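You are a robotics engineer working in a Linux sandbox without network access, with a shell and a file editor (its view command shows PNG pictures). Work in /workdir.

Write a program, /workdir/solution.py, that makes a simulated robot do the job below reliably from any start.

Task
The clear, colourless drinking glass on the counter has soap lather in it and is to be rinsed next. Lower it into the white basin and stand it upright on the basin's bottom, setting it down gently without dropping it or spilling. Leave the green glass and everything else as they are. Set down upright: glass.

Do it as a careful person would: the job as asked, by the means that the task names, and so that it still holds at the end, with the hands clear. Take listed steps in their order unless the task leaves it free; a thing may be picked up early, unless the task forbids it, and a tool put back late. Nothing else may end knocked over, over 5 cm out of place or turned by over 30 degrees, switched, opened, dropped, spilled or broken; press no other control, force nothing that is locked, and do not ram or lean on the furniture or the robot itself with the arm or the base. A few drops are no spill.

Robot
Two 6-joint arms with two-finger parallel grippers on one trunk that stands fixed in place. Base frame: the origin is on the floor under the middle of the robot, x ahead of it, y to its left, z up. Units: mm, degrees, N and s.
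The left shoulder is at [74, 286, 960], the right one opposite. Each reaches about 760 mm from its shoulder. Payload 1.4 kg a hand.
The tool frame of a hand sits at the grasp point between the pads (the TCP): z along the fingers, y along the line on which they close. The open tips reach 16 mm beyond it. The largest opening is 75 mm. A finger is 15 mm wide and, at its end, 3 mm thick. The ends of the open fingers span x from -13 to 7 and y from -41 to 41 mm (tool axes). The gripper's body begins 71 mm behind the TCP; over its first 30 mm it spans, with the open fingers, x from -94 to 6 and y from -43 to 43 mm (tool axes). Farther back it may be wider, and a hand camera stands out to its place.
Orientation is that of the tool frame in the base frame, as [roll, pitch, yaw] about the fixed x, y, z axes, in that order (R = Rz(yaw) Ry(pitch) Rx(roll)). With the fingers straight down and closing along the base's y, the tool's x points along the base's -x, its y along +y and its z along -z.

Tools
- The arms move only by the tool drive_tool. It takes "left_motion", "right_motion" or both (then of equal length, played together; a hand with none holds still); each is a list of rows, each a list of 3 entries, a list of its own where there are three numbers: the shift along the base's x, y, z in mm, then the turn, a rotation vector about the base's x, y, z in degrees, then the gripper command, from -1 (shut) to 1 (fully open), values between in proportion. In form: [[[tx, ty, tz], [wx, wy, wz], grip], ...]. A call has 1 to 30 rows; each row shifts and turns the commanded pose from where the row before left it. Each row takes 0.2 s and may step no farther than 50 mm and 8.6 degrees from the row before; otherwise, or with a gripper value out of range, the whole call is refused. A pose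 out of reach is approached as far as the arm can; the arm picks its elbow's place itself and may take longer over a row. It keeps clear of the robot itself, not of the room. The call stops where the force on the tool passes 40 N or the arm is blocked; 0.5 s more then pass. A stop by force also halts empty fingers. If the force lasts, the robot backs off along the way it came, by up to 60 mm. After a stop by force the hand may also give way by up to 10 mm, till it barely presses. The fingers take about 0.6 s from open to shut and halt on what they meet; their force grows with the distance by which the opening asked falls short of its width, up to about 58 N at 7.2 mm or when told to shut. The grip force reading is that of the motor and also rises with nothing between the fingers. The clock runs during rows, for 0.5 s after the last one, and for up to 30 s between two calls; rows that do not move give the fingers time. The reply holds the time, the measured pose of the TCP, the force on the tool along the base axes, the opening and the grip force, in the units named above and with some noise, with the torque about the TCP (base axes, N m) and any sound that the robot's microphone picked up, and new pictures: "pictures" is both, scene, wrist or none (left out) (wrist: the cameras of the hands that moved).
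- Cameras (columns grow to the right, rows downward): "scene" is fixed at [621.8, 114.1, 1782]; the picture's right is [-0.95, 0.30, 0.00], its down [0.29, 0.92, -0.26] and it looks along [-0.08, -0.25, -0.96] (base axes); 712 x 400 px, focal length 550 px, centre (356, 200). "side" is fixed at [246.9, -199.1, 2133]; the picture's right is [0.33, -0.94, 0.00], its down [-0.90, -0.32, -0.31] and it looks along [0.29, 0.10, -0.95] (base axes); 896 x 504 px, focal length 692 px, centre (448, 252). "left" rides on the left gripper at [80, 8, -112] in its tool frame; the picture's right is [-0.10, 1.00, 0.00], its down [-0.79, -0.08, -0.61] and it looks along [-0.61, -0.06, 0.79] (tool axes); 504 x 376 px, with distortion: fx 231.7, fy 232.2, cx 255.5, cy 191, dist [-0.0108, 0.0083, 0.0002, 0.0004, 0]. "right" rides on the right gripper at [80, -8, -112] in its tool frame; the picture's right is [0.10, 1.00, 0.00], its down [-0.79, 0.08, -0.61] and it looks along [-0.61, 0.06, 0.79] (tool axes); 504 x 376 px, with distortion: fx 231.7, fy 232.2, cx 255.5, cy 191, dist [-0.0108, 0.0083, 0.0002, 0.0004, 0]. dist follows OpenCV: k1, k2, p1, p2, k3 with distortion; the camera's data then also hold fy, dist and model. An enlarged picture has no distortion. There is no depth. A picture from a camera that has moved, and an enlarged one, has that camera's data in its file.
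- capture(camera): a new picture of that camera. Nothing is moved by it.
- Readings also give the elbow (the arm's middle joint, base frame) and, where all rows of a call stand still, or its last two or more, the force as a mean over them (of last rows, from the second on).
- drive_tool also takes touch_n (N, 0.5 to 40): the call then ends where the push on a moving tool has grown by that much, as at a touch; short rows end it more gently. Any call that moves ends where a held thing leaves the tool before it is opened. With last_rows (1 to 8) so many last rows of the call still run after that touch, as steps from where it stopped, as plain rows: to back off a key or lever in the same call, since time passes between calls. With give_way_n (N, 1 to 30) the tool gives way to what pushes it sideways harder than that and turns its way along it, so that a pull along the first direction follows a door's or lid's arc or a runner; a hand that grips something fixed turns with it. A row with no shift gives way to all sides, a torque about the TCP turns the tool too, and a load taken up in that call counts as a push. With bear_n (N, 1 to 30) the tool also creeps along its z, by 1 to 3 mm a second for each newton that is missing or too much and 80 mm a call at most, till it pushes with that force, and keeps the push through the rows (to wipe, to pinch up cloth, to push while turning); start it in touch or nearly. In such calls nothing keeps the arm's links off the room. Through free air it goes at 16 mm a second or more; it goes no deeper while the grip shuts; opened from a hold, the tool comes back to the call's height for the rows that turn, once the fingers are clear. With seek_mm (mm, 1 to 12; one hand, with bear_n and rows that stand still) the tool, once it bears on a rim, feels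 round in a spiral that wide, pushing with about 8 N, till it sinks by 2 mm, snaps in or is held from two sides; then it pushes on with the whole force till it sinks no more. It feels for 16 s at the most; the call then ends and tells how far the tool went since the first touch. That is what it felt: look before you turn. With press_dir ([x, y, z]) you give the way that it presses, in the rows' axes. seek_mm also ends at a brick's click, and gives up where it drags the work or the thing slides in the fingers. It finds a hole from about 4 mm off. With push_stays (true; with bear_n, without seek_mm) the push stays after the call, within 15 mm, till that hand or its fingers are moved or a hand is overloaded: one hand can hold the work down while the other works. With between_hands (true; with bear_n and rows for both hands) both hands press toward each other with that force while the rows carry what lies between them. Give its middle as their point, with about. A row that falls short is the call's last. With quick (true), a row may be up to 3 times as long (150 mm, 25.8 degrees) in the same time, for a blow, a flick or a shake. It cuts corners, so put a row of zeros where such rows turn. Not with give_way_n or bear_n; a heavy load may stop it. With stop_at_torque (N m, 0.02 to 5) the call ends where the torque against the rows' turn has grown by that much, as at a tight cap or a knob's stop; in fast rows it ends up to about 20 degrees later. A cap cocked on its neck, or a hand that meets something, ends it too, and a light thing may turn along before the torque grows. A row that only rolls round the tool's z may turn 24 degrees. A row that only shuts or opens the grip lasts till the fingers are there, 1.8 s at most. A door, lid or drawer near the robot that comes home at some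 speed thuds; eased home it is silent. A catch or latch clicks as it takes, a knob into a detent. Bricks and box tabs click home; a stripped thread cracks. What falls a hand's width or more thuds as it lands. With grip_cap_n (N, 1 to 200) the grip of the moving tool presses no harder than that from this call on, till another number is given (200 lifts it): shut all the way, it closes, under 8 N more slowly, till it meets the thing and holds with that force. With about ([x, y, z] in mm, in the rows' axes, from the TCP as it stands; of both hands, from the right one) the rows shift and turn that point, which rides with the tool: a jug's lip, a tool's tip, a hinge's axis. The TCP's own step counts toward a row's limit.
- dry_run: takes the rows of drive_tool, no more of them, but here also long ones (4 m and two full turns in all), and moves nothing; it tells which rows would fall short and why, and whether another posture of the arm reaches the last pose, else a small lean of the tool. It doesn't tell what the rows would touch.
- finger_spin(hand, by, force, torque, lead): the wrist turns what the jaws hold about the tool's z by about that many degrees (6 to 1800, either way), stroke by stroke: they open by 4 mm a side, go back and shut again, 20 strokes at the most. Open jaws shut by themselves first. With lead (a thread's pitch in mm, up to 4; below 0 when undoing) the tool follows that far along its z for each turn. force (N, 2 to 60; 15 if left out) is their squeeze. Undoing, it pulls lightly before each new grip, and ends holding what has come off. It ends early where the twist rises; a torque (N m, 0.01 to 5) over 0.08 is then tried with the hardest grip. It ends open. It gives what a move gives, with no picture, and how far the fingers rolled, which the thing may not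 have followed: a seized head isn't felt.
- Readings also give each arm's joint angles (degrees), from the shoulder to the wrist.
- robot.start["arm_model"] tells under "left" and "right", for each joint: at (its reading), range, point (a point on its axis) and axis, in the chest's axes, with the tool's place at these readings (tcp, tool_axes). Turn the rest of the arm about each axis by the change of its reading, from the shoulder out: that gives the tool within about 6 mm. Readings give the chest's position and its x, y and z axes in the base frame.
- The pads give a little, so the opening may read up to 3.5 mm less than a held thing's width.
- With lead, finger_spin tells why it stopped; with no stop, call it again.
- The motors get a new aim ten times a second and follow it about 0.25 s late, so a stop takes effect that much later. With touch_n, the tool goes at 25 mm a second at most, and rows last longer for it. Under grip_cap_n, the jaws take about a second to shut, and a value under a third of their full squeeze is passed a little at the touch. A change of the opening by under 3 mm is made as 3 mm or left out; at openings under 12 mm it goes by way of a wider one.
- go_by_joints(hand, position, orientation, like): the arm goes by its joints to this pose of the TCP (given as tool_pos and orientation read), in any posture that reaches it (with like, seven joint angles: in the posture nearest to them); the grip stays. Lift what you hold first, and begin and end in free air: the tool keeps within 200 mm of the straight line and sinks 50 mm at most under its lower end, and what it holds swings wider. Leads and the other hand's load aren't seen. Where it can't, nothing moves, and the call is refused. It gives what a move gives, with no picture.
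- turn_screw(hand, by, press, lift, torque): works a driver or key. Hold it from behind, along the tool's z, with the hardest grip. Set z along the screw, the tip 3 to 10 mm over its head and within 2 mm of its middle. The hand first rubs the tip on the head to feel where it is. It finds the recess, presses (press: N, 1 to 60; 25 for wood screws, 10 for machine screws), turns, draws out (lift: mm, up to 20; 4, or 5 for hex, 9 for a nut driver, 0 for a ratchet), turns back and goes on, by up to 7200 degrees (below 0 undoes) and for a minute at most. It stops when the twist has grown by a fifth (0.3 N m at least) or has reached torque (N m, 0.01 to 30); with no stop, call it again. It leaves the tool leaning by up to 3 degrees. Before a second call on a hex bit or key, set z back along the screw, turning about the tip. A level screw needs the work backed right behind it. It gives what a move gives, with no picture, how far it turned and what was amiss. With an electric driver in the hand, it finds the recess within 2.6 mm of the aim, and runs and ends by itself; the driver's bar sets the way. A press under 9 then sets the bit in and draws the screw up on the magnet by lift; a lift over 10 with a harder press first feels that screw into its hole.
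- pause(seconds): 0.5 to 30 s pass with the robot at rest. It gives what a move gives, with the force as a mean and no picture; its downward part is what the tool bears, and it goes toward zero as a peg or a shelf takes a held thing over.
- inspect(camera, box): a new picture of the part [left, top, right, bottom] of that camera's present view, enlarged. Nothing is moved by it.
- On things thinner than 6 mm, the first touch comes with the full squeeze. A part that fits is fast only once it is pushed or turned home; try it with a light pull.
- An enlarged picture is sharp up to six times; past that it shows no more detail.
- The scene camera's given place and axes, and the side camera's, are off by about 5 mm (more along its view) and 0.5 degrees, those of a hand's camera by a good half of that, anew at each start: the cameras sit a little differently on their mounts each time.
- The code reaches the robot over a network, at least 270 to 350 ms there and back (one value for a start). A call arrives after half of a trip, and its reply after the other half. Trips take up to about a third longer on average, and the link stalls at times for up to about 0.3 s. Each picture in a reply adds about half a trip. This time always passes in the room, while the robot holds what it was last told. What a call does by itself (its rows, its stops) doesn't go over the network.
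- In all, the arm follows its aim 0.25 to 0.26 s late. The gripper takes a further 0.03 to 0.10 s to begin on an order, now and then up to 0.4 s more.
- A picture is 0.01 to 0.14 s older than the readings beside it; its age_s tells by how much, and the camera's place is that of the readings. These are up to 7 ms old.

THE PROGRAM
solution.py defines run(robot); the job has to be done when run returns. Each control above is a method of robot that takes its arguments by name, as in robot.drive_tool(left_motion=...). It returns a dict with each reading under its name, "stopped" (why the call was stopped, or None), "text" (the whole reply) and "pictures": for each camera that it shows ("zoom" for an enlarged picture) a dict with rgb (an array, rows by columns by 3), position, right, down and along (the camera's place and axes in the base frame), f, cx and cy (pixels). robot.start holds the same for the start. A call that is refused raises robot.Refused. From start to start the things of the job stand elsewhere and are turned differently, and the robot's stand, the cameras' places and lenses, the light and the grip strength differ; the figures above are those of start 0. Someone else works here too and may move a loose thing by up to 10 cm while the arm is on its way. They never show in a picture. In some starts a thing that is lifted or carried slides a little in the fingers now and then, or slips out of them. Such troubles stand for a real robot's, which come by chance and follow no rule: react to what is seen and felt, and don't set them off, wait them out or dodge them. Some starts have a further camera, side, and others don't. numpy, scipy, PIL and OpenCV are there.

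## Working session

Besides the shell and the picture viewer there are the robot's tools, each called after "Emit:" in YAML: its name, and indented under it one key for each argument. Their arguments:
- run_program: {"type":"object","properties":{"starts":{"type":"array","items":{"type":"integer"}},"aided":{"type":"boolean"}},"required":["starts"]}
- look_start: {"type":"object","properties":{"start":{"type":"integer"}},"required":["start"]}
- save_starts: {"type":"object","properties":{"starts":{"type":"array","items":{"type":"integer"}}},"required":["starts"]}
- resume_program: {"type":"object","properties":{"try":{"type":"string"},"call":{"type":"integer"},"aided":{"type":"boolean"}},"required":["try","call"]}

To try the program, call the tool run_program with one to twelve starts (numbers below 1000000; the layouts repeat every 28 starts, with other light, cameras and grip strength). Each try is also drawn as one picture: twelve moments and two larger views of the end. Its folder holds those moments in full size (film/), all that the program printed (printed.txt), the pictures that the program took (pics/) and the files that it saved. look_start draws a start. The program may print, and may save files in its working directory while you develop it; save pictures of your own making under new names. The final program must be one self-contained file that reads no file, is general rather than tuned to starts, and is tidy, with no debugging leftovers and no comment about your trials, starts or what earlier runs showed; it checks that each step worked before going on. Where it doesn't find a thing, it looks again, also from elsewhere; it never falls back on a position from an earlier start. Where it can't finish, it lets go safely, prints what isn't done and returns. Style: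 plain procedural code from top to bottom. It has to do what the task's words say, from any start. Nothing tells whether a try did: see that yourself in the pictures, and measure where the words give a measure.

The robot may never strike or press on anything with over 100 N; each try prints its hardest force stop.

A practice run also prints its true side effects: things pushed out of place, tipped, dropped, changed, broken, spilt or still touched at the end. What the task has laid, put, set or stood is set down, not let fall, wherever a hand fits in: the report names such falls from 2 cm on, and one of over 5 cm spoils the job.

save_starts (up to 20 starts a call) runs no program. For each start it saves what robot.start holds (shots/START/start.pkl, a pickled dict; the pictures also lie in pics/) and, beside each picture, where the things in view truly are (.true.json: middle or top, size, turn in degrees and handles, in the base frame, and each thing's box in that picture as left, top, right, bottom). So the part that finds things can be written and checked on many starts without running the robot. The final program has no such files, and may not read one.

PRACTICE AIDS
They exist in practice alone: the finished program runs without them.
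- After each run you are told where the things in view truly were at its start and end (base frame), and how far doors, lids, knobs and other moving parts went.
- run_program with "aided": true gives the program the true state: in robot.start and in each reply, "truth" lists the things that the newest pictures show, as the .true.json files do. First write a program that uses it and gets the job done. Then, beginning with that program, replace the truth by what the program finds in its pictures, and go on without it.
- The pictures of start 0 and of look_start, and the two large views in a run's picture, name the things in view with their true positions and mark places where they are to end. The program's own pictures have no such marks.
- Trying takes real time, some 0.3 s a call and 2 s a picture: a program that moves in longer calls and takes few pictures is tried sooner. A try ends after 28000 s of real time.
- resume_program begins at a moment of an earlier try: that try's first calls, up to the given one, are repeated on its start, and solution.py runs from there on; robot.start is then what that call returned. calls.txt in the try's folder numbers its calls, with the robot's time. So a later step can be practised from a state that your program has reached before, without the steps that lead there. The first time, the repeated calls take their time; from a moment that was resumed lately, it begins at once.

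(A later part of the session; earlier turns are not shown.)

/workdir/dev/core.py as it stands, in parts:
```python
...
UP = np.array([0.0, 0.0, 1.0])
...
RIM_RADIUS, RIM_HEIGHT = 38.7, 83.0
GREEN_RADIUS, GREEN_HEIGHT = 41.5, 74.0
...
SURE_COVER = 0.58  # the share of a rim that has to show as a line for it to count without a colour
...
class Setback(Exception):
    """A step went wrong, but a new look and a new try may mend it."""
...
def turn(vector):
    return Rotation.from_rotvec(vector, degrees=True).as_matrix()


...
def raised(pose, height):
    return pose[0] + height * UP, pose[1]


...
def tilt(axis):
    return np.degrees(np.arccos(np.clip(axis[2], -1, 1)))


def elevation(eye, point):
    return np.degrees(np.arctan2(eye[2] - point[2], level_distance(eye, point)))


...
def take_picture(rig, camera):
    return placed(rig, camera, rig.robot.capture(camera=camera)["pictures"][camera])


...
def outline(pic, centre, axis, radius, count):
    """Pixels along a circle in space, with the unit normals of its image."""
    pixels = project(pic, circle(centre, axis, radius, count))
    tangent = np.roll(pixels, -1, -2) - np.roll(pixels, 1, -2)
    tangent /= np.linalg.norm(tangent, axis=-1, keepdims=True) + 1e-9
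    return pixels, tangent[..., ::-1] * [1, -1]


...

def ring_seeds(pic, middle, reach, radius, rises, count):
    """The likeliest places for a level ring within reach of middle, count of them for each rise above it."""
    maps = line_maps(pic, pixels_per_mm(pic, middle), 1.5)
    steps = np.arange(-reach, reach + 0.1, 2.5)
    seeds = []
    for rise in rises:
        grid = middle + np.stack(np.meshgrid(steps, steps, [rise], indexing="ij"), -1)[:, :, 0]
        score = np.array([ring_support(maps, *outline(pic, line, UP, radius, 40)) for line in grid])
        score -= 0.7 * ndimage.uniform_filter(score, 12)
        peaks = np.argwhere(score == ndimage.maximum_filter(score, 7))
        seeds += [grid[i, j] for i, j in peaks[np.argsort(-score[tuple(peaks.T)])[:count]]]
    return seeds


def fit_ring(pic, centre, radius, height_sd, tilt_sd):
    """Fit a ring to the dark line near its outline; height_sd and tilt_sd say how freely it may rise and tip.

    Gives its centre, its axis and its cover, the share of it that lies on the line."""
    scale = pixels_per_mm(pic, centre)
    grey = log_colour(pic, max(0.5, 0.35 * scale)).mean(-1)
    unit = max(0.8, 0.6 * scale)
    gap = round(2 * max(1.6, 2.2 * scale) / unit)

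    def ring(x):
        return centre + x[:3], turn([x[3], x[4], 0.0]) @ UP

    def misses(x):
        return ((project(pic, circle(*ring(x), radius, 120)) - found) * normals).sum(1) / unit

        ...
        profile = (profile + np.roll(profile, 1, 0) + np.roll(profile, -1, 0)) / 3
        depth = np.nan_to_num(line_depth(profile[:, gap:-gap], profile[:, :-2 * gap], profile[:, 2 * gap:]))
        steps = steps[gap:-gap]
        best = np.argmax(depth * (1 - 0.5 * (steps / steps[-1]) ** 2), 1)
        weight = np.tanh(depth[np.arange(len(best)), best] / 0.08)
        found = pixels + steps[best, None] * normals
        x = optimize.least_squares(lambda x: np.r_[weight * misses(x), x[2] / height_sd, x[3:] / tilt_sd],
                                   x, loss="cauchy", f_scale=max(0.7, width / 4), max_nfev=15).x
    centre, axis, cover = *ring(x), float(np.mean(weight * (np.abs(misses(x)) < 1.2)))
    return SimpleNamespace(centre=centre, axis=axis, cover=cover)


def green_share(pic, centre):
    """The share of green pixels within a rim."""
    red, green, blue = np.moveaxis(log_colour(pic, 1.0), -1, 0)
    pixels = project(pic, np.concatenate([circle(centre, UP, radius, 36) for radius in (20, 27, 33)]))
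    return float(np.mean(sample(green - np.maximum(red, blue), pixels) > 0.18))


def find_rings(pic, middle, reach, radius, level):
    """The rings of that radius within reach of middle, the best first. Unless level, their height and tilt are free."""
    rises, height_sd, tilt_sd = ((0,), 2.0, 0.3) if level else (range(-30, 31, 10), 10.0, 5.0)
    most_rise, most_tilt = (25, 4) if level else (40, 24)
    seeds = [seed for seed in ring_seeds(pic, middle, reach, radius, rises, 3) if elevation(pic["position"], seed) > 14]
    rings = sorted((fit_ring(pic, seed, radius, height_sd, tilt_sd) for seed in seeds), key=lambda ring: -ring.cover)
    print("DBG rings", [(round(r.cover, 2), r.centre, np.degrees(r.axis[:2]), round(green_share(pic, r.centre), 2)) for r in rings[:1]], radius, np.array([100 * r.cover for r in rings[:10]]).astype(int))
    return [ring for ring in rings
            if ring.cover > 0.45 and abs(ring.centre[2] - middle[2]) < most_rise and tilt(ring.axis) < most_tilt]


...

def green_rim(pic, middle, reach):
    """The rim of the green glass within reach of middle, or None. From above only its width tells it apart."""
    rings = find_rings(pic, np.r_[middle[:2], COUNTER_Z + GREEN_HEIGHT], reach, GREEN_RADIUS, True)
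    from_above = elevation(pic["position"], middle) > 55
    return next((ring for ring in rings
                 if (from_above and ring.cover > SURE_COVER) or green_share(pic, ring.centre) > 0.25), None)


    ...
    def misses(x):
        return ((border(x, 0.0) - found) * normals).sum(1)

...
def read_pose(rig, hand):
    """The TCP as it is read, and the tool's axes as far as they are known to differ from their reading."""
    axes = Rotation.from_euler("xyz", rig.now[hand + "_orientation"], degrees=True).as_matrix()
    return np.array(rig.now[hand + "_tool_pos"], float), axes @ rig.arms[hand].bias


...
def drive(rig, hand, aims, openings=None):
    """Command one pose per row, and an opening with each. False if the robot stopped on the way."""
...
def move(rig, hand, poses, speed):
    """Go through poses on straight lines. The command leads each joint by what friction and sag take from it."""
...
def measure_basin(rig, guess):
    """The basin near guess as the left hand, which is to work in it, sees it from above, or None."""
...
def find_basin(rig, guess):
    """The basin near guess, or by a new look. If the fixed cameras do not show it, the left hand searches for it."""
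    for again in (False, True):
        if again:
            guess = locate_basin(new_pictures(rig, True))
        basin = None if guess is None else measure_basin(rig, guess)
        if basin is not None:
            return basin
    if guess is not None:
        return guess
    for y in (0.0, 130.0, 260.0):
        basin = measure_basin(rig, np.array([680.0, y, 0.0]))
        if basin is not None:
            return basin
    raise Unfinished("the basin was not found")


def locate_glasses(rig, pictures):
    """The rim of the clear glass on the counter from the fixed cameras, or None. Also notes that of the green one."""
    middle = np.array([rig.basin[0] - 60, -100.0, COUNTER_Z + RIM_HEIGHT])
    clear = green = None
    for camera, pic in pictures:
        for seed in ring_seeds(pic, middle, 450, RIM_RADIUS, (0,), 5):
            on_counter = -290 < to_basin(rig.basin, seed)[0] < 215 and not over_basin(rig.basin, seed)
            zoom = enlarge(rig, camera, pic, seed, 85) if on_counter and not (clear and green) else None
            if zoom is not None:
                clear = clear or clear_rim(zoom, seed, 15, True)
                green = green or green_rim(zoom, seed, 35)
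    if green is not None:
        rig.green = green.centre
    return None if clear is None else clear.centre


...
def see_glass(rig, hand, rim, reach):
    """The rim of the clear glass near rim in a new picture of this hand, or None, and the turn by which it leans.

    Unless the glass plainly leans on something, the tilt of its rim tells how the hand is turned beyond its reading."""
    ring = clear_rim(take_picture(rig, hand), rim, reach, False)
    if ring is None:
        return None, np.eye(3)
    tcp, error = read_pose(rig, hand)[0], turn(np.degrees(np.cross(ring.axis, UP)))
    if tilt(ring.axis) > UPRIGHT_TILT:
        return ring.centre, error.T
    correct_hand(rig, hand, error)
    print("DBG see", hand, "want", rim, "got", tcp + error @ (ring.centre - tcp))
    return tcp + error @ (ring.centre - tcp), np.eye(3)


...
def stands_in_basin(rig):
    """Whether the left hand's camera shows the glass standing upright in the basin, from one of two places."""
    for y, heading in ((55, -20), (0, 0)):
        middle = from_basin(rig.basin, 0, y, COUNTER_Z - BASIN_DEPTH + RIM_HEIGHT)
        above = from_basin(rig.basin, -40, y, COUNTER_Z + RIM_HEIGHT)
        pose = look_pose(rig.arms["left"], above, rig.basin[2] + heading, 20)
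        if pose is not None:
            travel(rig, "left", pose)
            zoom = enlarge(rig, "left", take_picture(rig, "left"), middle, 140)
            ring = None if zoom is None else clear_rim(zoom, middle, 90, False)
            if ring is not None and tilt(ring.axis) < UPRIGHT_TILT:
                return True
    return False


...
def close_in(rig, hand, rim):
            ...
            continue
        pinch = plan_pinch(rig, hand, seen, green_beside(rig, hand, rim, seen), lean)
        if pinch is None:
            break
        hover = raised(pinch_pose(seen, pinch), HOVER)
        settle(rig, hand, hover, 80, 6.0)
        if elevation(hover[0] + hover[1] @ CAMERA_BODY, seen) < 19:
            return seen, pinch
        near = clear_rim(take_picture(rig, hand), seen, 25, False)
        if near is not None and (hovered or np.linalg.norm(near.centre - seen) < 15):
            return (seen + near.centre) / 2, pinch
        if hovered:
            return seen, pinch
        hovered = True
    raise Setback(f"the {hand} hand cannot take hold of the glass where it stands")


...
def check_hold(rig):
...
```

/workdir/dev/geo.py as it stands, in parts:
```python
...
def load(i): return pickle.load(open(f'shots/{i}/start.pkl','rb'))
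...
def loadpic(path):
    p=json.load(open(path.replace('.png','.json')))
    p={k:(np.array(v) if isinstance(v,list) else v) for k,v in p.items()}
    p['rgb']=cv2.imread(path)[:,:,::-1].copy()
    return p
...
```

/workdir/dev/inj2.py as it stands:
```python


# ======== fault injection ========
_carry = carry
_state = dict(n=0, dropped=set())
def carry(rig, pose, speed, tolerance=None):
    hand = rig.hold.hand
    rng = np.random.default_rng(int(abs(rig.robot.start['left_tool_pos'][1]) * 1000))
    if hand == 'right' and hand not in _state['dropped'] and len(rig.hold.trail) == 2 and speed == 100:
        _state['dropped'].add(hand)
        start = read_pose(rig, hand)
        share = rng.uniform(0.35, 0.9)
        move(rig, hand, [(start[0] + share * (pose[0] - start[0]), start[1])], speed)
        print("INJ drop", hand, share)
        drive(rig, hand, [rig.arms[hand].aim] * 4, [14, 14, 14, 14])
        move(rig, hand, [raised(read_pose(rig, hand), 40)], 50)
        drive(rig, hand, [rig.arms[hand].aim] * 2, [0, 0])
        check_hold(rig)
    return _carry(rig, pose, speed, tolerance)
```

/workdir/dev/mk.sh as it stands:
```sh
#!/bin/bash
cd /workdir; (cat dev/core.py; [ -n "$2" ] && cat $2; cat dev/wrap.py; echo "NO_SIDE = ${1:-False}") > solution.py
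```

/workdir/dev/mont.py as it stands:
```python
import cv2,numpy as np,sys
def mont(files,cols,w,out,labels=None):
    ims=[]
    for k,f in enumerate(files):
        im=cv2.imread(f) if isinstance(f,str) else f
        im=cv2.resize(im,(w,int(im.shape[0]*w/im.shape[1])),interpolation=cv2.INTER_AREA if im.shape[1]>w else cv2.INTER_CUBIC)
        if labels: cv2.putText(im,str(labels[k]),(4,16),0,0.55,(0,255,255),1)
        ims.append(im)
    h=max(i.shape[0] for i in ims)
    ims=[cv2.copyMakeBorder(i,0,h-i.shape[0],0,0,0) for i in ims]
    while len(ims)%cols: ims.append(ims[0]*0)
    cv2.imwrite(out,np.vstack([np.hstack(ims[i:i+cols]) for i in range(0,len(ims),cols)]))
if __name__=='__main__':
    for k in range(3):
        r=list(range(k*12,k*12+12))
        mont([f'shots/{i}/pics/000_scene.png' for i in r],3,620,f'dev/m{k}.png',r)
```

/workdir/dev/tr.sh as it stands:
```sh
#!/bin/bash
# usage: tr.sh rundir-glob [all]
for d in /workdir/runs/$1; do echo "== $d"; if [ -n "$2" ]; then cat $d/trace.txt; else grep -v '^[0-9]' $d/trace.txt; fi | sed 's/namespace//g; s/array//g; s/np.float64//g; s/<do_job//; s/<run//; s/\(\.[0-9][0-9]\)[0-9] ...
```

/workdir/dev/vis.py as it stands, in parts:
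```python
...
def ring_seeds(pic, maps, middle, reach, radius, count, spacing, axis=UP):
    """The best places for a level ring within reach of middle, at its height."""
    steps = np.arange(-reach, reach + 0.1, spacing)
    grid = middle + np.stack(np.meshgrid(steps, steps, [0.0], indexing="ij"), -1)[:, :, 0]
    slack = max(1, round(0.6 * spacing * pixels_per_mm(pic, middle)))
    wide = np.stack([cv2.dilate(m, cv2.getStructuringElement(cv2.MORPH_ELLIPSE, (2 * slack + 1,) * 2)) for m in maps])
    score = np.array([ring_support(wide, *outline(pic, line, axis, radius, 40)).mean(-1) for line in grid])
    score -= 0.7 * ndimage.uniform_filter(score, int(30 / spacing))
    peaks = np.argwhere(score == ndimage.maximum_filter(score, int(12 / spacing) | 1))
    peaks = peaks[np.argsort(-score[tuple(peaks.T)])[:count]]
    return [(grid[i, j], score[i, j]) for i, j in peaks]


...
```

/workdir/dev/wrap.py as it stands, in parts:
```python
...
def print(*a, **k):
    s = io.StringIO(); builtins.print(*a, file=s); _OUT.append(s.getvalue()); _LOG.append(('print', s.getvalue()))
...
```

```bash
cd /workdir && python3 - <<'EOF'
import json,glob
for t in json.load(open('shots/0/pics/000_side.true.json'))['things']:
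    if any(k in t['name'] for k in ('drain','glass','basin','cloth')): print({k:v for k,v in t.items() if k not in ('box','corners')})
EOF
ls runs/019_start207/pics | tail -6; python3 - <<'EOF'
import sys,glob; sys.path.insert(0,'/workdir/dev')
from mont import mont
fs=[sorted(glob.glob(f'/workdir/runs/019_start{s}/pics/*_zoom.png'))[-1] for s in (207,200,208)]
mont(fs,3,420,'/workdir/dev/o.png',[207,200,208])
EOF
```

```text
{'name': 'glass', 'centre': [706.0, -319.0, 862.0], 'size': [80.0, 78.0, 84.0], 'yaw': 35.0, 'tilt': 0, 'foot_top_z': [820.0, 904.0]}
{'name': 'basin', 'centre': [667.0, 103.0, 719.0], 'size': [493.0, 305.0, 174.0], 'yaw': -90.0, 'tilt': 0, 'foot_top_z': [632.0, 806.0]}
{'name': 'microfibre cloth', 'centre': [534.0, -227.0, 827.0], 'top_z': 847.0, 'own_corners': [[467.0, -148.0, 821.0], [465.0, -161.0, 823.0], [461.0, -159.0, 827.0], [472.0, -151.0, 831.0]], 'lies_open': 0.27}
{'name': 'glass', 'centre': [686.0, -191.0, 857.0], 'size': [86.0, 84.0, 75.0], 'yaw': -80.0, 'tilt': 0, 'foot_top_z': [820.0, 895.0]}
051_left.json
051_left.png
078_left.json
078_left.png
079_zoom.json
079_zoom.png
```

View /workdir/dev/o.png

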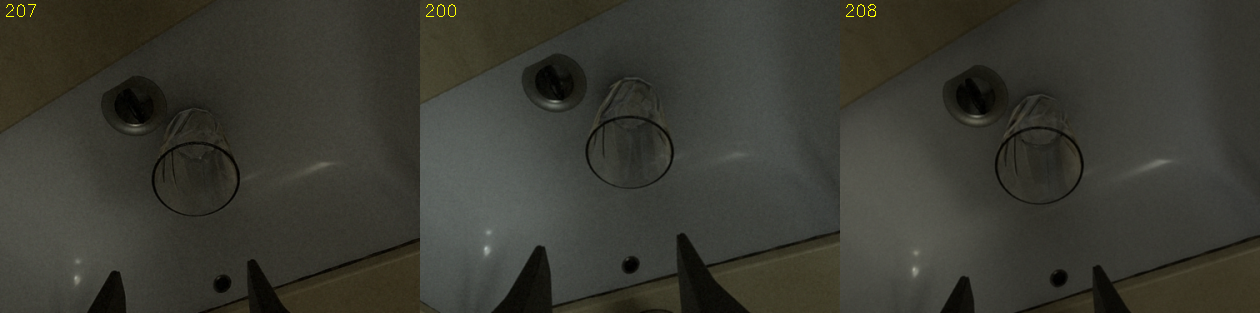

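```bash
cd /workdir && python3 - <<'EOF'
p='dev/core.py'
s=open(p).read()
def rep(a,b,n=1):
    global s
    assert s.count(a)==n,(s.count(a),a)
    s=s.replace(a,b)
rep('''        basin = None if guess is None else measure_basin(rig, guess)
        if basin is not None:
            return basin
''','''        basin = None if guess is None else measure_basin(rig, guess)
        if basin is not None:
            return (guess + basin) / 2
''')
rep('''def ring_seeds(pic, middle, reach, radius, rises, count):
    """The likeliest places for a level ring within reach of middle, count of them for each rise above it."""''',
'''def ring_seeds(pic, middle, reach, axis, radius, rises, count):
    """The likeliest places for a ring within reach of middle, count of them for each rise above it."""''')
rep("*outline(pic, line, UP, radius, 40)","*outline(pic, line, axis, radius, 40)")
rep("def fit_ring(pic, centre, radius, height_sd, tilt_sd):","def fit_ring(pic, centre, axis, radius, height_sd, tilt_sd):")
rep("turn([x[3], x[4], 0.0]) @ UP","turn([x[3], x[4], 0.0]) @ axis")
rep("""    centre, axis, cover = *ring(x), float(np.mean(weight * (np.abs(misses(x)) < 1.2)))
    return SimpleNamespace(centre=centre, axis=axis, cover=cover)""","""    cover = float(np.mean(weight * (np.abs(misses(x)) < 1.2)))
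    return SimpleNamespace(centre=ring(x)[0], axis=ring(x)[1], cover=cover)""")
i=s.index("def find_rings("); j=s.index("def green_rim(")
s=s[:i]+'''def find_rings(pic, middle, reach, axis, radius, free):
    """The rings of that radius within reach of middle, the best first. If free, their height and tilt are fitted too."""
    rises, height_sd, tilt_sd = (range(-30, 31, 10), 10.0, 5.0) if free else ((0,), 2.0, 0.3)
    most_rise, most_tilt = (40, 24) if free else (25, 4)
    seeds = ring_seeds(pic, middle, reach, axis, radius, rises, 3)
    rings = [fit_ring(pic, seed, axis, radius, height_sd, tilt_sd)
             for seed in seeds if elevation(pic["position"], seed) > 14]
    rings.sort(key=lambda ring: -ring.cover)
    print("DBG rings", [(round(r.cover, 2), r.centre, np.degrees(r.axis[:2]), round(green_share(pic, r.centre), 2)) for r in rings[:1]], radius, np.array([100 * r.cover for r in rings[:10]]).astype(int))
    return [ring for ring in rings
            if ring.cover > 0.45 and abs(ring.centre[2] - middle[2]) < most_rise and tilt(ring.axis) < most_tilt]


def clear_rim(pic, middle, reach, free, axes=(UP,)):
    """The rim of the clear glass within reach of middle, sought about each of these axes in turn, or None."""
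    rings = (ring for axis in axes for ring in find_rings(pic, middle, reach, axis, RIM_RADIUS, free))
    return next((ring for ring in rings if ring.cover > SURE_COVER and green_share(pic, ring.centre) < 0.25), None)


'''+s[j:]
rep("reach, GREEN_RADIUS, True)","reach, UP, GREEN_RADIUS, False)")
rep("ring_seeds(pic, middle, 450, RIM_RADIUS, (0,), 5)","ring_seeds(pic, middle, 450, UP, RIM_RADIUS, (0,), 5)")
rep("clear_rim(zoom, seed, 15, True)","clear_rim(zoom, seed, 15, free=False)")
rep("""    ring = clear_rim(take_picture(rig, hand), rim, reach, False)
""","""    leaning = turn([[15, 0, 0], [-15, 0, 0], [0, 15, 0], [0, -15, 0]]) @ UP
    ring = clear_rim(take_picture(rig, hand), rim, reach, free=True, axes=(UP, *leaning))
""")
rep("clear_rim(zoom, middle, 90, False)","clear_rim(zoom, middle, 90, free=True)")
rep("clear_rim(take_picture(rig, hand), seen, 25, False)","clear_rim(take_picture(rig, hand), seen, 25, free=True, axes=(lean @ UP,))")
open(p,'w').write(s)
EOF
ls runs/018_start61/pics/*_right.png | head -6; python3 - <<'EOF'
import sys,glob,time; sys.path.insert(0,'/workdir/dev')
import core as c, geo, numpy as np
np.set_printoptions(precision=1,suppress=True,linewidth=200)
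fs=sorted(glob.glob('/workdir/runs/018_start61/pics/*_right.png'))
leaning = c.turn([[15, 0, 0], [-15, 0, 0], [0, 15, 0], [0, -15, 0]]) @ c.UP
for f in fs[3:6]:
    t=time.time(); print(f[-14:], c.clear_rim(geo.loadpic(f),np.array([627.,-317,902]),60,True,(c.UP,*leaning)), time.time()-t)
from mont import mont
mont(fs[3:6],3,504,'/workdir/dev/o.png')
EOF
```

```text
runs/018_start61/pics/000_right.png
runs/018_start61/pics/013_right.png
runs/018_start61/pics/016_right.png
runs/018_start61/pics/056_right.png
runs/018_start61/pics/059_right.png
runs/018_start61/pics/064_right.png
DBG rings [(0.5, array([ 651.3, -314.8,  876.5]), array([15.7,  0.2]), 0.03)] 38.7 [50 48 40 38 36 36 35 34 33 32]
DBG rings [(0.48, array([ 639.9, -317.4,  896.8]), array([ 7.4, -5.9]), 0.04)] 38.7 [47 43 41 38 36 36 33 32 32 32]
DBG rings [(0.41, array([ 623.4, -266.6,  927.2]), array([ 2.3, 10.6]), 0.68)] 38.7 [41 41 39 35 34 34 34 34 33 33]
DBG rings [(0.71, array([ 624.4, -318.5,  900.7]), array([20.7,  2.3]), 0.08)] 38.7 [71 70 68 60 57 54 52 51 49 47]
/056_right.png namespace(centre=array([ 624.4, -318.5,  900.7]), axis=array([0.4, 0. , 0.9]), cover=0.7121795415878296) 8.807229280471802
DBG rings [(0.81, array([ 627.4, -315.9,  901.8]), array([18.9,  0.8]), 0.0)] 38.7 [80 80 57 55 54 49 42 38 38 36]
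/059_right.png namespace(centre=array([ 627.4, -315.9,  901.8]), axis=array([0.3, 0. , 0.9]), cover=0.8072171807289124) 1.9636836051940918
DBG rings [(0.44, array([ 656.4, -339.3,  929.8]), array([-4.9, -2.7]), 0.0)] 38.7 [44 42 41 38 38 37 34 34 34 33]
DBG rings [(0.44, array([ 669. , -302.5,  873.3]), array([ 11.5, -12.6]), 0.09)] 38.7 [43 40 34 33 31 31 31 31 31 30]
DBG rings [(0.47, array([ 689.9, -237.1,  881.7]), array([-3.3,  6.4]), 0.91)] 38.7 [46 45 40 39 38 36 34 34 33 33]
DBG rings [(0.66, array([ 637.3, -312.8,  891.6]), array([18.1,  1.6]), 0.18)] 38.7 [66 66 66 65 52 47 41 38 34 34]
/064_right.png namespace(centre=array([ 637.3, -312.8,  891.6]), axis=array([0.3, 0. , 0.9]), cover=0.6622618436813354) 6.567759990692139
```

View /workdir/dev/o.png

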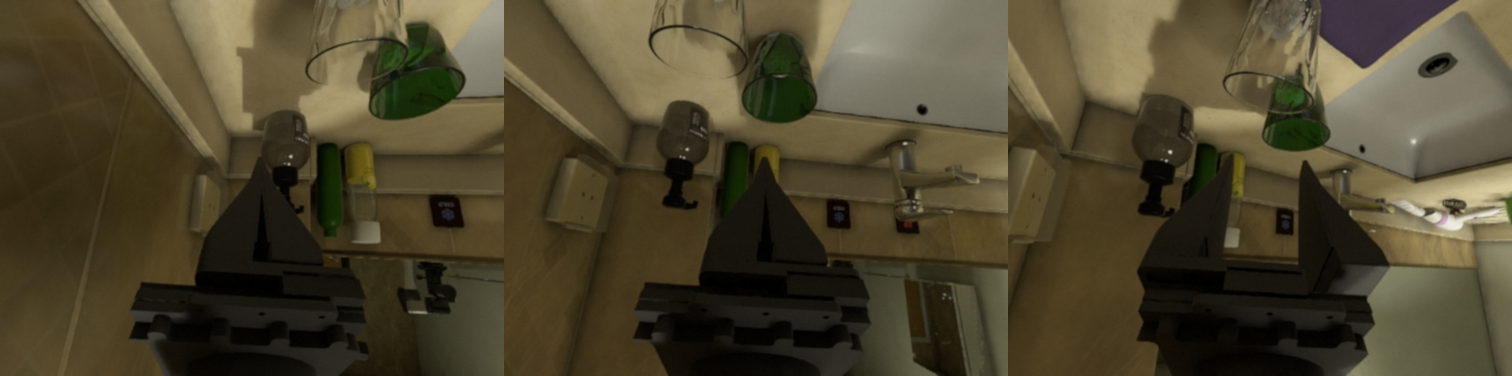

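```bash
cd /workdir && dev/mk.sh True dev/inj2.py
```

```text
(no output)
```

Emit:
run_program:
  starts: [61,64,65,66]
  aided: true

```text
start 61: the program ran to its end; ended at 187 s after 89 calls; force stops 0; side effects: none; picture: runs/020_start61/film.png
truly, at the start (base frame, mm): glass middle [674.0, -388.0, 862.0], turned 160.0 degrees; basin middle [667.0, 53.0, 719.0], turned -90.0 degrees; microfibre cloth middle [534.0, -277.0, 827.0], its own corners [[467.0, -198.0, 821.0], [465.0, -211.0, 823.0], [461.0, -209.0, 827.0], [472.0, -201.0, 831.0]], 27% lying open; notice card middle [477.0, -470.0, 820.0], turned -90.0 degrees; glass middle [686.0, -241.0, 857.0], turned -80.0 degrees
truly, at the end (base frame, mm): glass middle [668.0, 99.0, 719.0], turned -168.0 degrees; basin middle [667.0, 53.0, 719.0], turned -90.0 degrees; microfibre cloth middle [535.0, -277.0, 827.0], its own corners [[468.0, -199.0, 821.0], [465.0, -211.0, 823.0], [462.0, -210.0, 827.0], [473.0, -202.0, 831.0]], 27% lying open; notice card middle [477.0, -470.0, 820.0], turned -90.0 degrees; white lid middle [585.0, 595.0, 1030.0], turned -60.0 degrees; water bottle middle [585.0, 595.0, 926.0], turned -60.0 degrees; glass middle [686.0, -241.0, 857.0], turned -80.0 degrees
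truly, parts that move: drain stopper turns from 0 (shut) to 90 (open) degrees: 90 at the start, 90 to 90 on the way, 90 at the end; tap lever turns from 0 (shut) to 25 (open) degrees: -0 at the start, -0 to -0 on the way, -0 at the end; foam soap pump slides from 0 (shut) to 15 (open) mm: -0 at the start, -0 to -0 on the way, -0 at the end; socket lid turns from 0 (shut) to 100 (open) degrees: -0 at the start, -0 to -0 on the way, -0 at the end; temperature lever turns from -45 (shut) to 45 (open) degrees: -3 at the start, -3 to -3 on the way, -3 at the end; left cupboard door turns from 0 (shut) to 90 (open) degrees: 0 at the start, 0 to 0 on the way, 0 at the end
INJ drop right 0.3577679816882919
Trying again: the glass slipped out of the fingers.
The clear glass stands upright in the basin.

start 64: the program ran to its end; ended at 183 s after 82 calls; force stops 0; side effects: none; picture: runs/020_start64/film.png
truly, at the start (base frame, mm): glass middle [698.0, -329.0, 862.0], turned -130.0 degrees; basin middle [667.0, 103.0, 719.0], turned -90.0 degrees; microfibre cloth middle [534.0, -227.0, 827.0], its own corners [[467.0, -148.0, 821.0], [465.0, -161.0, 823.0], [461.0, -159.0, 827.0], [472.0, -151.0, 831.0]], 27% lying open; notice card middle [477.0, -420.0, 820.0], turned -90.0 degrees; glass middle [686.0, -166.0, 857.0], turned -80.0 degrees
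truly, at the end (base frame, mm): glass middle [675.0, 161.0, 720.0], turned -105.0 degrees; basin middle [667.0, 103.0, 719.0], turned -90.0 degrees; notice card middle [477.0, -420.0, 820.0], turned -90.0 degrees; microfibre cloth middle [534.0, -227.0, 827.0], its own corners [[467.0, -148.0, 821.0], [465.0, -161.0, 823.0], [461.0, -159.0, 827.0], [472.0, -151.0, 831.0]], 27% lying open
truly, parts that move: drain stopper turns from 0 (shut) to 90 (open) degrees: 90 at the start, 90 to 90 on the way, 90 at the end; tap lever turns from 0 (shut) to 25 (open) degrees: -0 at the start, -0 to -0 on the way, -0 at the end; temperature lever turns from -45 (shut) to 45 (open) degrees: -3 at the start, -3 to -3 on the way, -3 at the end; foam soap pump slides from 0 (shut) to 15 (open) mm: -0 at the start, -0 to -0 on the way, -0 at the end; socket lid turns from 0 (shut) to 100 (open) degrees: -0 at the start, -0 to -0 on the way, -0 at the end
INJ drop right 0.700126769483634
Trying again: the glass slipped out of the fingers.
The clear glass stands upright in the basin.

start 65: the program ran to its end; ended at 185 s after 81 calls; force stops 0; side effects: none; picture: runs/020_start65/film.png
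truly, at the start (base frame, mm): glass middle [593.0, -377.0, 862.0], turned 101.0 degrees; basin middle [667.0, 103.0, 719.0], turned -90.0 degrees; microfibre cloth middle [534.0, -227.0, 827.0], its own corners [[467.0, -148.0, 821.0], [465.0, -161.0, 823.0], [461.0, -159.0, 827.0], [472.0, -151.0, 831.0]], 27% lying open; notice card middle [477.0, -420.0, 820.0], turned -90.0 degrees; glass middle [686.0, -191.0, 857.0], turned -80.0 degrees
truly, at the end (base frame, mm): glass middle [676.0, 154.0, 720.0], turned 120.0 degrees; basin middle [667.0, 103.0, 719.0], turned -90.0 degrees; notice card middle [477.0, -420.0, 820.0], turned -90.0 degrees; microfibre cloth middle [534.0, -227.0, 827.0], its own corners [[467.0, -148.0, 821.0], [465.0, -161.0, 823.0], [461.0, -159.0, 827.0], [472.0, -151.0, 831.0]], 27% lying open
truly, parts that move: drain stopper turns from 0 (shut) to 90 (open) degrees: 90 at the start, 90 to 90 on the way, 90 at the end; tap lever turns from 0 (shut) to 25 (open) degrees: -0 at the start, -0 to -0 on the way, -0 at the end; temperature lever turns from -45 (shut) to 45 (open) degrees: -3 at the start, -3 to -3 on the way, -3 at the end; socket lid turns from 0 (shut) to 100 (open) degrees: -0 at the start, -0 to -0 on the way, -0 at the end; foam soap pump slides from 0 (shut) to 15 (open) mm: -0 at the start, -0 to -0 on the way, -0 at the end
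INJ drop right 0.6144424875738024
Trying again: the glass slipped out of the fingers.
The clear glass stands upright in the basin.

start 66: the program ran to its end; ended at 176 s after 79 calls; force stops 0; side effects: none; picture: runs/020_start66/film.png
truly, at the start (base frame, mm): glass middle [674.0, -334.0, 862.0], turned 126.0 degrees; basin middle [667.0, 103.0, 719.0], turned -90.0 degrees; microfibre cloth middle [534.0, -227.0, 827.0], its own corners [[467.0, -148.0, 821.0], [465.0, -161.0, 823.0], [461.0, -159.0, 827.0], [472.0, -151.0, 831.0]], 27% lying open; notice card middle [477.0, -420.0, 820.0], turned -90.0 degrees; glass middle [686.0, -168.0, 857.0], turned -80.0 degrees
truly, at the end (base frame, mm): glass middle [676.0, 168.0, 720.0], turned 147.0 degrees; basin middle [667.0, 103.0, 719.0], turned -90.0 degrees; notice card middle [477.0, -420.0, 820.0], turned -90.0 degrees; microfibre cloth middle [534.0, -227.0, 827.0], its own corners [[467.0, -148.0, 821.0], [465.0, -161.0, 823.0], [461.0, -159.0, 827.0], [472.0, -151.0, 831.0]], 27% lying open
truly, parts that move: drain stopper turns from 0 (shut) to 90 (open) degrees: 90 at the start, 90 to 90 on the way, 90 at the end; tap lever turns from 0 (shut) to 25 (open) degrees: -0 at the start, -0 to -0 on the way, -0 at the end; temperature lever turns from -45 (shut) to 45 (open) degrees: -3 at the start, -3 to -3 on the way, -3 at the end; foam soap pump slides from 0 (shut) to 15 (open) mm: -0 at the start, -0 to -0 on the way, -0 at the end; socket lid turns from 0 (shut) to 100 (open) degrees: -0 at the start, -0 to -0 on the way, -0 at the end; left cupboard door turns from 0 (shut) to 90 (open) degrees: 0 at the start, 0 to 0 on the way, 0 at the end
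INJ drop right 0.6039458464676838
Trying again: the glass slipped out of the fingers.
The clear glass stands upright in the basin.
```

```bash
cd /workdir && for s in 61 64 65 66; do grep -A3 "INJ drop" runs/020_start$s/trace.txt | tail -1 | cut -c1-160; done; python3 dev/au.py '020*' | cut -c1-260;  dev/tr.sh 020_start61 all | awk '/INJ drop/{f=1} f' | grep -v "^rings\|inspect\|capture\|^plan" | cut -c1-150 | sed -n 5,32p
```

```text
28 t66 r carry<carry_to_front<relay 2 [ 605.8 -282.9  979.1] Fz -3.1 w 0.0 el 75.0 [([592.0, -315.0, 871.0], 1, 828.0)]   
21 t58 r carry<carry_to_front<relay 2 [ 529.8 -158.1  984.6] Fz -1.8 w 0.0 el 93.6 [([515.0, -195.0, 871.0], 0, 829.0)]   
20 t55 r carry<carry_to_front<relay 2 [ 508.5 -196.6  973.7] Fz -1.3 w 0.0 el 92.9 [([492.0, -229.0, 871.0], 0, 829.0)]   
21 t54 r carry<carry_to_front<relay 2 [ 547.4 -174.9  992.7] Fz -1.2 w 0.0 el 83.2 [([533.0, -206.0, 871.0], 0, 829.0)]   
61 | R w7.7>7.4 dz26>29 t3 fall1 @-207,68 t0 | L w7.4>7.2 dz35>38 t5 fall3 @1,46 t5 | cov 82 82 63 68 73 71 67 76 74 69 66 86 73 84 65 71 99 74 100 rest -4.4 1.20 sl 45 42 45 b 0.74 INJ drop right 0.3577679816882919 Trying again: the glass slipped out of the f
64 | R w6.1>6.1 dz30>35 t3 fall1 @-208,34 t0 | L w6.7>6.4 dz39>40 t4 fall2 @8,58 t5 | cov 100 100 96 97 85 68 72 97 100 97 83 79 98 99 74 100 rest -1.5 -0.5 sl 48 42 b 0.79 INJ drop right 0.700126769483634 Trying again: the glass slipped out of the fingers.
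65 | R w6.2>5.9 dz31>34 t4 fall2 @-205,37 t0 | L w5.7>5.7 dz34>37 t4 fall2 @9,51 t6 | cov 70 72 84 72 92 70 56 65 98 74 84 84 69 98 73 100 rest -2.3 0.5 sl 42 48 b 0.77 INJ drop right 0.6144424875738024 Trying again: the glass slipped out of the fingers.
66 | R w6.0>5.7 dz35>39 t2 fall1 @-205,59 t0 | L w6.2>6.0 dz29>31 t4 fall3 @9,65 t5 | cov 78 78 63 61 80 70 95 95 65 65 78 78 65 100 77 100 rest -2.8 0.39 sl 42 42 b 0.77 INJ drop right 0.6039458464676838 Trying again: the glass slipped out of the fingers.
Trying again: the glass slipped out of the fingers.
29 t69 r move<travel<step_aside 13 [ 268.7 -298.9 1002.3] Fz 1.5 w 0.0 el 104.6 [([592, -315, 871], 1, 828)] 
33 t75 r set_opening<close_in<take_glass 5 [ 268.2 -298.6 1002.2] Fz 0.8 w 43.9 el 104.6 [([592, -315, 871], 1, 828)] 
pinch right -1.52 slope=42 1 0.0
34 t78 r move<travel<close_in 11 [ 552.3 -312.4 1022.3] Fz 1.9 w 43.9 el 70.3 [([592, -315, 871], 1, 828)] 
see right want [ 586.8 -314.2 924.5] got [ 597.3 -313.7 907.9]
pinch right -1.45 slope=42 1 0.0
37 t84 r move<settle<close_in 8 [ 598.8 -281.1 940.4] Fz 0.5 w 43.9 el 76.8 [([592, -315, 871], 1, 828)] 
39 t87 r move<settle<take_glass 3 [ 601.8 -278.6 923.2] Fz 2.9 w 43.9 el 79.2 [([592, -315, 871], 1, 828)] 
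40 t89 r move<settle<take_glass 6 [ 600.5 -280.1 897. ] Fz 1.9 w 43.9 el 83.2 [([592, -315, 871], 1, 828)] 
41 t92 r set_opening<take_glass<relay 9 [ 600.9 -281.6 896.2] Fz 2.1 w 7.7 el 83.4 [([596, -314, 870], 2, 826)] 
route [([ 599.1, -314.9, 906.2]), ([ 459.7, -198.3, 906.2]), ([461.4, 119.7, 906.2])] 40.0
42 t94 r move<settle<carry 5 [ 599. -281. 929.9] Fz -4.1 w 7.4 el 76.9 [([593, -311, 902], 3, 857)] 
43 t97 r move<carry<carry 11 [ 449.2 -165. 934.3] Fz -0.6 w 7.4 el 114.7 [([453, -198, 907], 2, 863)] 
44 t101 r move<carry<carry 17 [439.4 143.2 933.7] Fz -3.4 w 7.4 el 57.9 [([460, 118, 904], 2, 859)] 
45 t102 r move<settle<carry 2 [438.1 142.1 944.5] Fz 1.2 w 7.4 el 57.1 [([458, 117, 913], 2, 869)] 
46 t104 r move<carry<carry 5 [436. 142.5 916.1] Fz 0.5 w 7.4 el 63.2 [([456, 117, 886], 2, 842)] 
47 t105 r lower_to_rest<set_down<relay 3 [435.8 142.3 911.3] Fz 0.5 w 7.4 el 63.8 [([456, 117, 881], 2, 837)] 
48 t107 r lower_to_rest<set_down<relay 3 [435.9 142.8 906.5] Fz 0.3 w 7.4 el 64.6 [([456, 117, 877], 2, 832)] 
49 t108 r lower_to_rest<set_down<relay 3 [435.3 141.4 899.7] Fz -0.1 w 7.4 el 66.0 [([455, 116, 870], 2, 825)] 
50 t110 r lower_to_rest<set_down<relay 3 [436.3 142.3 895.9] Fz 0.0 w 7.4 el 66.6 [([456, 117, 866], 2, 822)] 
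51 t111 r lower_to_rest<set_down<relay 3 [436.8 143.6 893. ] Fz 0.4 w 7.4 el 67.0 [([457, 118, 863], 2, 819)] 
52 t112 r lower_to_rest<set_down<relay 3 [439. 145.9 892.5] Fz 2.3 w 7.4 el 67.7 [([460, 121, 863], 1, 819)] 
53 t114 r lower_to_rest<set_down<relay 3 [440. 146.2 891.8] Fz 3.6 w 7.4 el 68.7 [([461, 121, 862], 1, 820)] 
54 t115 r lower_to_rest<set_down<relay 3 [439.8 145.3 891.8] Fz 3.9 w 7.4 el 70.6 [([461, 121, 863], 1, 819)] 
rest -4.40
55 t116 r let_go<set_down<relay 2 [440.4 144.1 892.2] Fz -1.2 w 7.4 el 70.5 [([460, 120, 863], 1, 819)] 
56 t120 r set_opening<let_go<set_down 12 [442.5 146.7 896.2] Fz 0.6 w 43.9 el 69.9 [([460, 121, 862], 0, 820)] 
```

```bash
cd /workdir && cat > dev/inj3.py <<'EOF'


# ======== fault injection ========
_carry = carry; _close_in = close_in; _check_firm = check_firm
_state = dict(lean=False, high=False, slide=0)
def _true_glass(rig):
    return np.array([t['centre'] for t in rig.now['truth'] if t['name'] == 'glass' and min(t['size'][:2]) < 82 and t['size'][2] > 78][0])
def carry(rig, pose, speed, tolerance=None):
    hand = rig.hold.hand
    rng = np.random.default_rng(int(abs(rig.robot.start['left_tool_pos'][1]) * 1000))
    if hand == 'right' and not _state['lean'] and len(rig.hold.trail) == 2 and speed == 100:
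        _state['lean'] = True
        b = np.array([t['centre'] for t in rig.robot.start['truth'] if t['name'] == 'basin'][0])
        spot = b[:2] + [(-57, -373), (-184, -251), (-57, -373), (-140, -415)][int(rng.integers(4))]
        axes = rig.hold.trail[1][1]
        for z in (900, 884):
            for _ in range(2):
                move(rig, hand, [(read_pose(rig, hand)[0] + np.r_[spot, z] - _true_glass(rig), axes)], 60)
        print("INJ lean", spot - b[:2])
        drive(rig, hand, [rig.arms[hand].aim] * 4, [10, 20, 30, 40])
        move(rig, hand, [raised(read_pose(rig, hand), 50)], 50)
        drive(rig, hand, [rig.arms[hand].aim] * 3, [0, 0, 0])
        check_hold(rig)
    return _carry(rig, pose, speed, tolerance)
def close_in(rig, hand, rim):
    rim, pinch = _close_in(rig, hand, rim)
    if hand == 'left' and not _state['high']:
        _state['high'] = True; print("INJ high"); rim = rim + 13 * UP
    return rim, pinch
def check_firm(rig):
    if rig.hold.hand == 'left':
        _state['slide'] += 1
        if _state['slide'] == 2:
            print("INJ slide"); raise Setback("the glass has slid down in the fingers")
    _check_firm(rig)
EOF
dev/mk.sh True dev/inj3.py
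```

```text
(no output)
```

Emit:
run_program:
  starts: [61,59,56,68,69,70]
  aided: true

```text
start 61: the program ran to its end; ended at 463 s after 187 calls; force stops 0; side effects: none; picture: runs/021_start61/film.png
truly, at the start (base frame, mm): glass middle [674.0, -388.0, 862.0], turned 160.0 degrees; basin middle [667.0, 53.0, 719.0], turned -90.0 degrees; microfibre cloth middle [534.0, -277.0, 827.0], its own corners [[467.0, -198.0, 821.0], [465.0, -211.0, 823.0], [461.0, -209.0, 827.0], [472.0, -201.0, 831.0]], 27% lying open; notice card middle [477.0, -470.0, 820.0], turned -90.0 degrees; glass middle [686.0, -241.0, 857.0], turned -80.0 degrees
truly, at the end (base frame, mm): glass middle [669.0, 72.0, 718.0], turned -120.0 degrees; basin middle [667.0, 53.0, 719.0], turned -90.0 degrees; microfibre cloth middle [534.0, -278.0, 827.0], its own corners [[467.0, -201.0, 821.0], [464.0, -214.0, 823.0], [460.0, -212.0, 827.0], [471.0, -204.0, 831.0]], 27% lying open; notice card middle [477.0, -470.0, 820.0], turned -90.0 degrees; white lid middle [585.0, 595.0, 1030.0], turned -60.0 degrees; water bottle middle [585.0, 595.0, 926.0], turned -60.0 degrees
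truly, parts that move: drain stopper turns from 0 (shut) to 90 (open) degrees: 90 at the start, 90 to 90 on the way, 90 at the end; tap lever turns from 0 (shut) to 25 (open) degrees: -0 at the start, -0 to -0 on the way, -0 at the end; foam soap pump slides from 0 (shut) to 15 (open) mm: -0 at the start, -0 to -0 on the way, -0 at the end; socket lid turns from 0 (shut) to 100 (open) degrees: -0 at the start, -0 to -0 on the way, -0 at the end; temperature lever turns from -45 (shut) to 45 (open) degrees: -3 at the start, -3 to -3 on the way, -3 at the end; left cupboard door turns from 0 (shut) to 90 (open) degrees: 0 at the start, 0 to 0 on the way, 0 at the end
INJ lean [-184. -251.]
Trying again: the glass slipped out of the fingers.
Trying again: the left hand cannot take hold of the glass where it stands.
INJ high
INJ slide
Trying again: the glass has slid down in the fingers.
The clear glass stands upright in the basin.

start 59: the program ran to its end; ended at 273 s after 130 calls; force stops 0; side effects: none; picture: runs/021_start59/film.png
truly, at the start (base frame, mm): glass middle [690.0, -335.0, 862.0], turned 129.0 degrees; basin middle [667.0, 103.0, 719.0], turned -90.0 degrees; microfibre cloth middle [534.0, -227.0, 827.0], its own corners [[467.0, -148.0, 821.0], [465.0, -161.0, 823.0], [461.0, -159.0, 827.0], [472.0, -151.0, 831.0]], 27% lying open; notice card middle [477.0, -420.0, 820.0], turned -90.0 degrees; glass middle [686.0, -175.0, 857.0], turned -80.0 degrees
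truly, at the end (base frame, mm): glass middle [679.0, 159.0, 720.0], turned -174.0 degrees; basin middle [667.0, 103.0, 719.0], turned -90.0 degrees; notice card middle [477.0, -420.0, 820.0], turned -90.0 degrees; microfibre cloth middle [533.0, -228.0, 827.0], its own corners [[469.0, -148.0, 821.0], [466.0, -160.0, 823.0], [462.0, -159.0, 827.0], [474.0, -150.0, 831.0]], 27% lying open
truly, parts that move: drain stopper turns from 0 (shut) to 90 (open) degrees: 90 at the start, 90 to 90 on the way, 90 at the end; tap lever turns from 0 (shut) to 25 (open) degrees: -0 at the start, -0 to -0 on the way, -0 at the end; temperature lever turns from -45 (shut) to 45 (open) degrees: -3 at the start, -3 to -3 on the way, -3 at the end; foam soap pump slides from 0 (shut) to 15 (open) mm: -0 at the start, -0 to -0 on the way, -0 at the end; socket lid turns from 0 (shut) to 100 (open) degrees: -0 at the start, -0 to -0 on the way, -0 at the end; left cupboard door turns from 0 (shut) to 90 (open) degrees: 0 at the start, 0 to 0 on the way, 0 at the end
INJ lean [ -57. -373.]
Trying again: the glass slipped out of the fingers.
INJ high
INJ slide
Trying again: the glass has slid down in the fingers.
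The clear glass stands upright in the basin.

start 56: the program ran to its end; ended at 210 s after 97 calls; force stops 0; side effects: none; picture: runs/021_start56/film.png
truly, at the start (base frame, mm): glass middle [706.0, -319.0, 862.0], turned 35.0 degrees; basin middle [667.0, 103.0, 719.0], turned -90.0 degrees; microfibre cloth middle [534.0, -227.0, 827.0], its own corners [[467.0, -148.0, 821.0], [465.0, -161.0, 823.0], [461.0, -159.0, 827.0], [472.0, -151.0, 831.0]], 27% lying open; notice card middle [477.0, -420.0, 820.0], turned -90.0 degrees; glass middle [686.0, -191.0, 857.0], turned -80.0 degrees; drain stopper middle [628.0, 102.0, 669.0], turned to 90.0 degrees (shut 0.0, open 90.0)
truly, at the end (base frame, mm): glass middle [670.0, 146.0, 719.0], turned 28.0 degrees; basin middle [667.0, 103.0, 719.0], turned -90.0 degrees; notice card middle [477.0, -420.0, 820.0], turned -90.0 degrees; microfibre cloth middle [534.0, -228.0, 827.0], its own corners [[467.0, -150.0, 821.0], [465.0, -162.0, 823.0], [461.0, -161.0, 827.0], [472.0, -152.0, 830.0]], 27% lying open
truly, parts that move: drain stopper turns from 0 (shut) to 90 (open) degrees: 90 at the start, 90 to 90 on the way, 90 at the end; tap lever turns from 0 (shut) to 25 (open) degrees: -0 at the start, -0 to -0 on the way, -0 at the end; temperature lever turns from -45 (shut) to 45 (open) degrees: -3 at the start, -3 to -3 on the way, -3 at the end; socket lid turns from 0 (shut) to 100 (open) degrees: -0 at the start, -0 to -0 on the way, -0 at the end; foam soap pump slides from 0 (shut) to 15 (open) mm: -0 at the start, -0 to -0 on the way, -0 at the end; left cupboard door turns from 0 (shut) to 90 (open) degrees: 0 at the start, 0 to 0 on the way, 0 at the end
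INJ lean [-184. -251.]
Trying again: the glass slipped out of the fingers.
INJ high
INJ slide
Trying again: the glass has slid down in the fingers.
The clear glass stands upright in the basin.

start 68: the program ran to its end; ended at 381 s after 149 calls; force stops 0; side effects: none; picture: runs/021_start68/film.png
truly, at the start (base frame, mm): glass middle [643.0, -379.0, 862.0], turned 69.0 degrees; basin middle [667.0, 103.0, 719.0], turned -90.0 degrees; microfibre cloth middle [534.0, -227.0, 827.0], its own corners [[467.0, -148.0, 821.0], [465.0, -161.0, 823.0], [461.0, -159.0, 827.0], [472.0, -151.0, 831.0]], 27% lying open; notice card middle [477.0, -420.0, 820.0], turned -90.0 degrees; glass middle [686.0, -166.0, 857.0], turned -80.0 degrees
truly, at the end (base frame, mm): glass middle [664.0, 152.0, 719.0], turned 32.0 degrees; basin middle [667.0, 103.0, 719.0], turned -90.0 degrees; notice card middle [477.0, -420.0, 820.0], turned -90.0 degrees; microfibre cloth middle [537.0, -234.0, 827.0], its own corners [[470.0, -156.0, 821.0], [467.0, -169.0, 823.0], [464.0, -168.0, 827.0], [475.0, -159.0, 831.0]], 27% lying open
truly, parts that move: drain stopper turns from 0 (shut) to 90 (open) degrees: 90 at the start, 90 to 90 on the way, 90 at the end; tap lever turns from 0 (shut) to 25 (open) degrees: -0 at the start, -0 to -0 on the way, -0 at the end; socket lid turns from 0 (shut) to 100 (open) degrees: -0 at the start, -0 to -0 on the way, -0 at the end; foam soap pump slides from 0 (shut) to 15 (open) mm: -0 at the start, -0 to -0 on the way, -0 at the end; temperature lever turns from -45 (shut) to 45 (open) degrees: -3 at the start, -3 to -3 on the way, -3 at the end; left cupboard door turns from 0 (shut) to 90 (open) degrees: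 0 at the start, 0 to 0 on the way, 0 at the end
INJ lean [-184. -251.]
Trying again: the glass slipped out of the fingers.
INJ high
INJ slide
Trying again: the glass has slid down in the fingers.
The clear glass stands upright in the basin.

start 69: the program ran to its end; ended at 298 s after 134 calls; force stops 0; side effects: none; picture: runs/021_start69/film.png
truly, at the start (base frame, mm): glass middle [659.0, -356.0, 862.0], turned -173.0 degrees; basin middle [667.0, 103.0, 719.0], turned -90.0 degrees; microfibre cloth middle [534.0, -227.0, 827.0], its own corners [[467.0, -148.0, 821.0], [465.0, -161.0, 823.0], [461.0, -159.0, 827.0], [472.0, -151.0, 831.0]], 27% lying open; notice card middle [477.0, -420.0, 820.0], turned -90.0 degrees; glass middle [686.0, -191.0, 857.0], turned -80.0 degrees
truly, at the end (base frame, mm): glass middle [678.0, 155.0, 720.0], turned -147.0 degrees; basin middle [667.0, 103.0, 719.0], turned -90.0 degrees; notice card middle [477.0, -420.0, 820.0], turned -90.0 degrees; microfibre cloth middle [534.0, -224.0, 827.0], its own corners [[467.0, -146.0, 821.0], [465.0, -157.0, 823.0], [461.0, -156.0, 827.0], [472.0, -148.0, 831.0]], 27% lying open
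truly, parts that move: drain stopper turns from 0 (shut) to 90 (open) degrees: 90 at the start, 90 to 90 on the way, 90 at the end; tap lever turns from 0 (shut) to 25 (open) degrees: -0 at the start, -0 to -0 on the way, -0 at the end; temperature lever turns from -45 (shut) to 45 (open) degrees: -3 at the start, -3 to -3 on the way, -3 at the end; socket lid turns from 0 (shut) to 100 (open) degrees: -0 at the start, -0 to -0 on the way, -0 at the end; foam soap pump slides from 0 (shut) to 15 (open) mm: -0 at the start, -0 to -0 on the way, -0 at the end; left cupboard door turns from 0 (shut) to 90 (open) degrees: 0 at the start, 0 to 0 on the way, 0 at the end
INJ lean [-140. -415.]
Trying again: the glass slipped out of the fingers.
INJ high
INJ slide
Trying again: the glass has slid down in the fingers.
The clear glass stands upright in the basin.

start 70: the program ran to its end; ended at 265 s after 122 calls; force stops 0; side effects: none; picture: runs/021_start70/film.png
truly, at the start (base frame, mm): glass middle [585.0, -367.0, 862.0], turned 91.0 degrees; basin middle [667.0, 103.0, 719.0], turned -90.0 degrees; microfibre cloth middle [534.0, -227.0, 827.0], its own corners [[467.0, -148.0, 821.0], [465.0, -161.0, 823.0], [461.0, -159.0, 827.0], [472.0, -151.0, 831.0]], 27% lying open; notice card middle [477.0, -420.0, 820.0], turned -90.0 degrees; glass middle [686.0, -168.0, 857.0], turned -80.0 degrees
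truly, at the end (base frame, mm): glass middle [676.0, 147.0, 720.0], turned 147.0 degrees; basin middle [667.0, 103.0, 719.0], turned -90.0 degrees; notice card middle [477.0, -420.0, 820.0], turned -90.0 degrees; microfibre cloth middle [533.0, -228.0, 827.0], its own corners [[469.0, -147.0, 821.0], [466.0, -160.0, 823.0], [462.0, -159.0, 827.0], [474.0, -151.0, 831.0]], 27% lying open
truly, parts that move: drain stopper turns from 0 (shut) to 90 (open) degrees: 90 at the start, 90 to 90 on the way, 90 at the end; tap lever turns from 0 (shut) to 25 (open) degrees: -0 at the start, -0 to -0 on the way, -0 at the end; temperature lever turns from -45 (shut) to 45 (open) degrees: -3 at the start, -3 to -3 on the way, -3 at the end; socket lid turns from 0 (shut) to 100 (open) degrees: -0 at the start, -0 to -0 on the way, -0 at the end; foam soap pump slides from 0 (shut) to 15 (open) mm: -0 at the start, -0 to -0 on the way, -0 at the end; left cupboard door turns from 0 (shut) to 90 (open) degrees: 0 at the start, 0 to 0 on the way, 0 at the end
INJ lean [ -57. -373.]
Trying again: the glass slipped out of the fingers.
INJ high
INJ slide
Trying again: the glass has slid down in the fingers.
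The clear glass stands upright in the basin.
```

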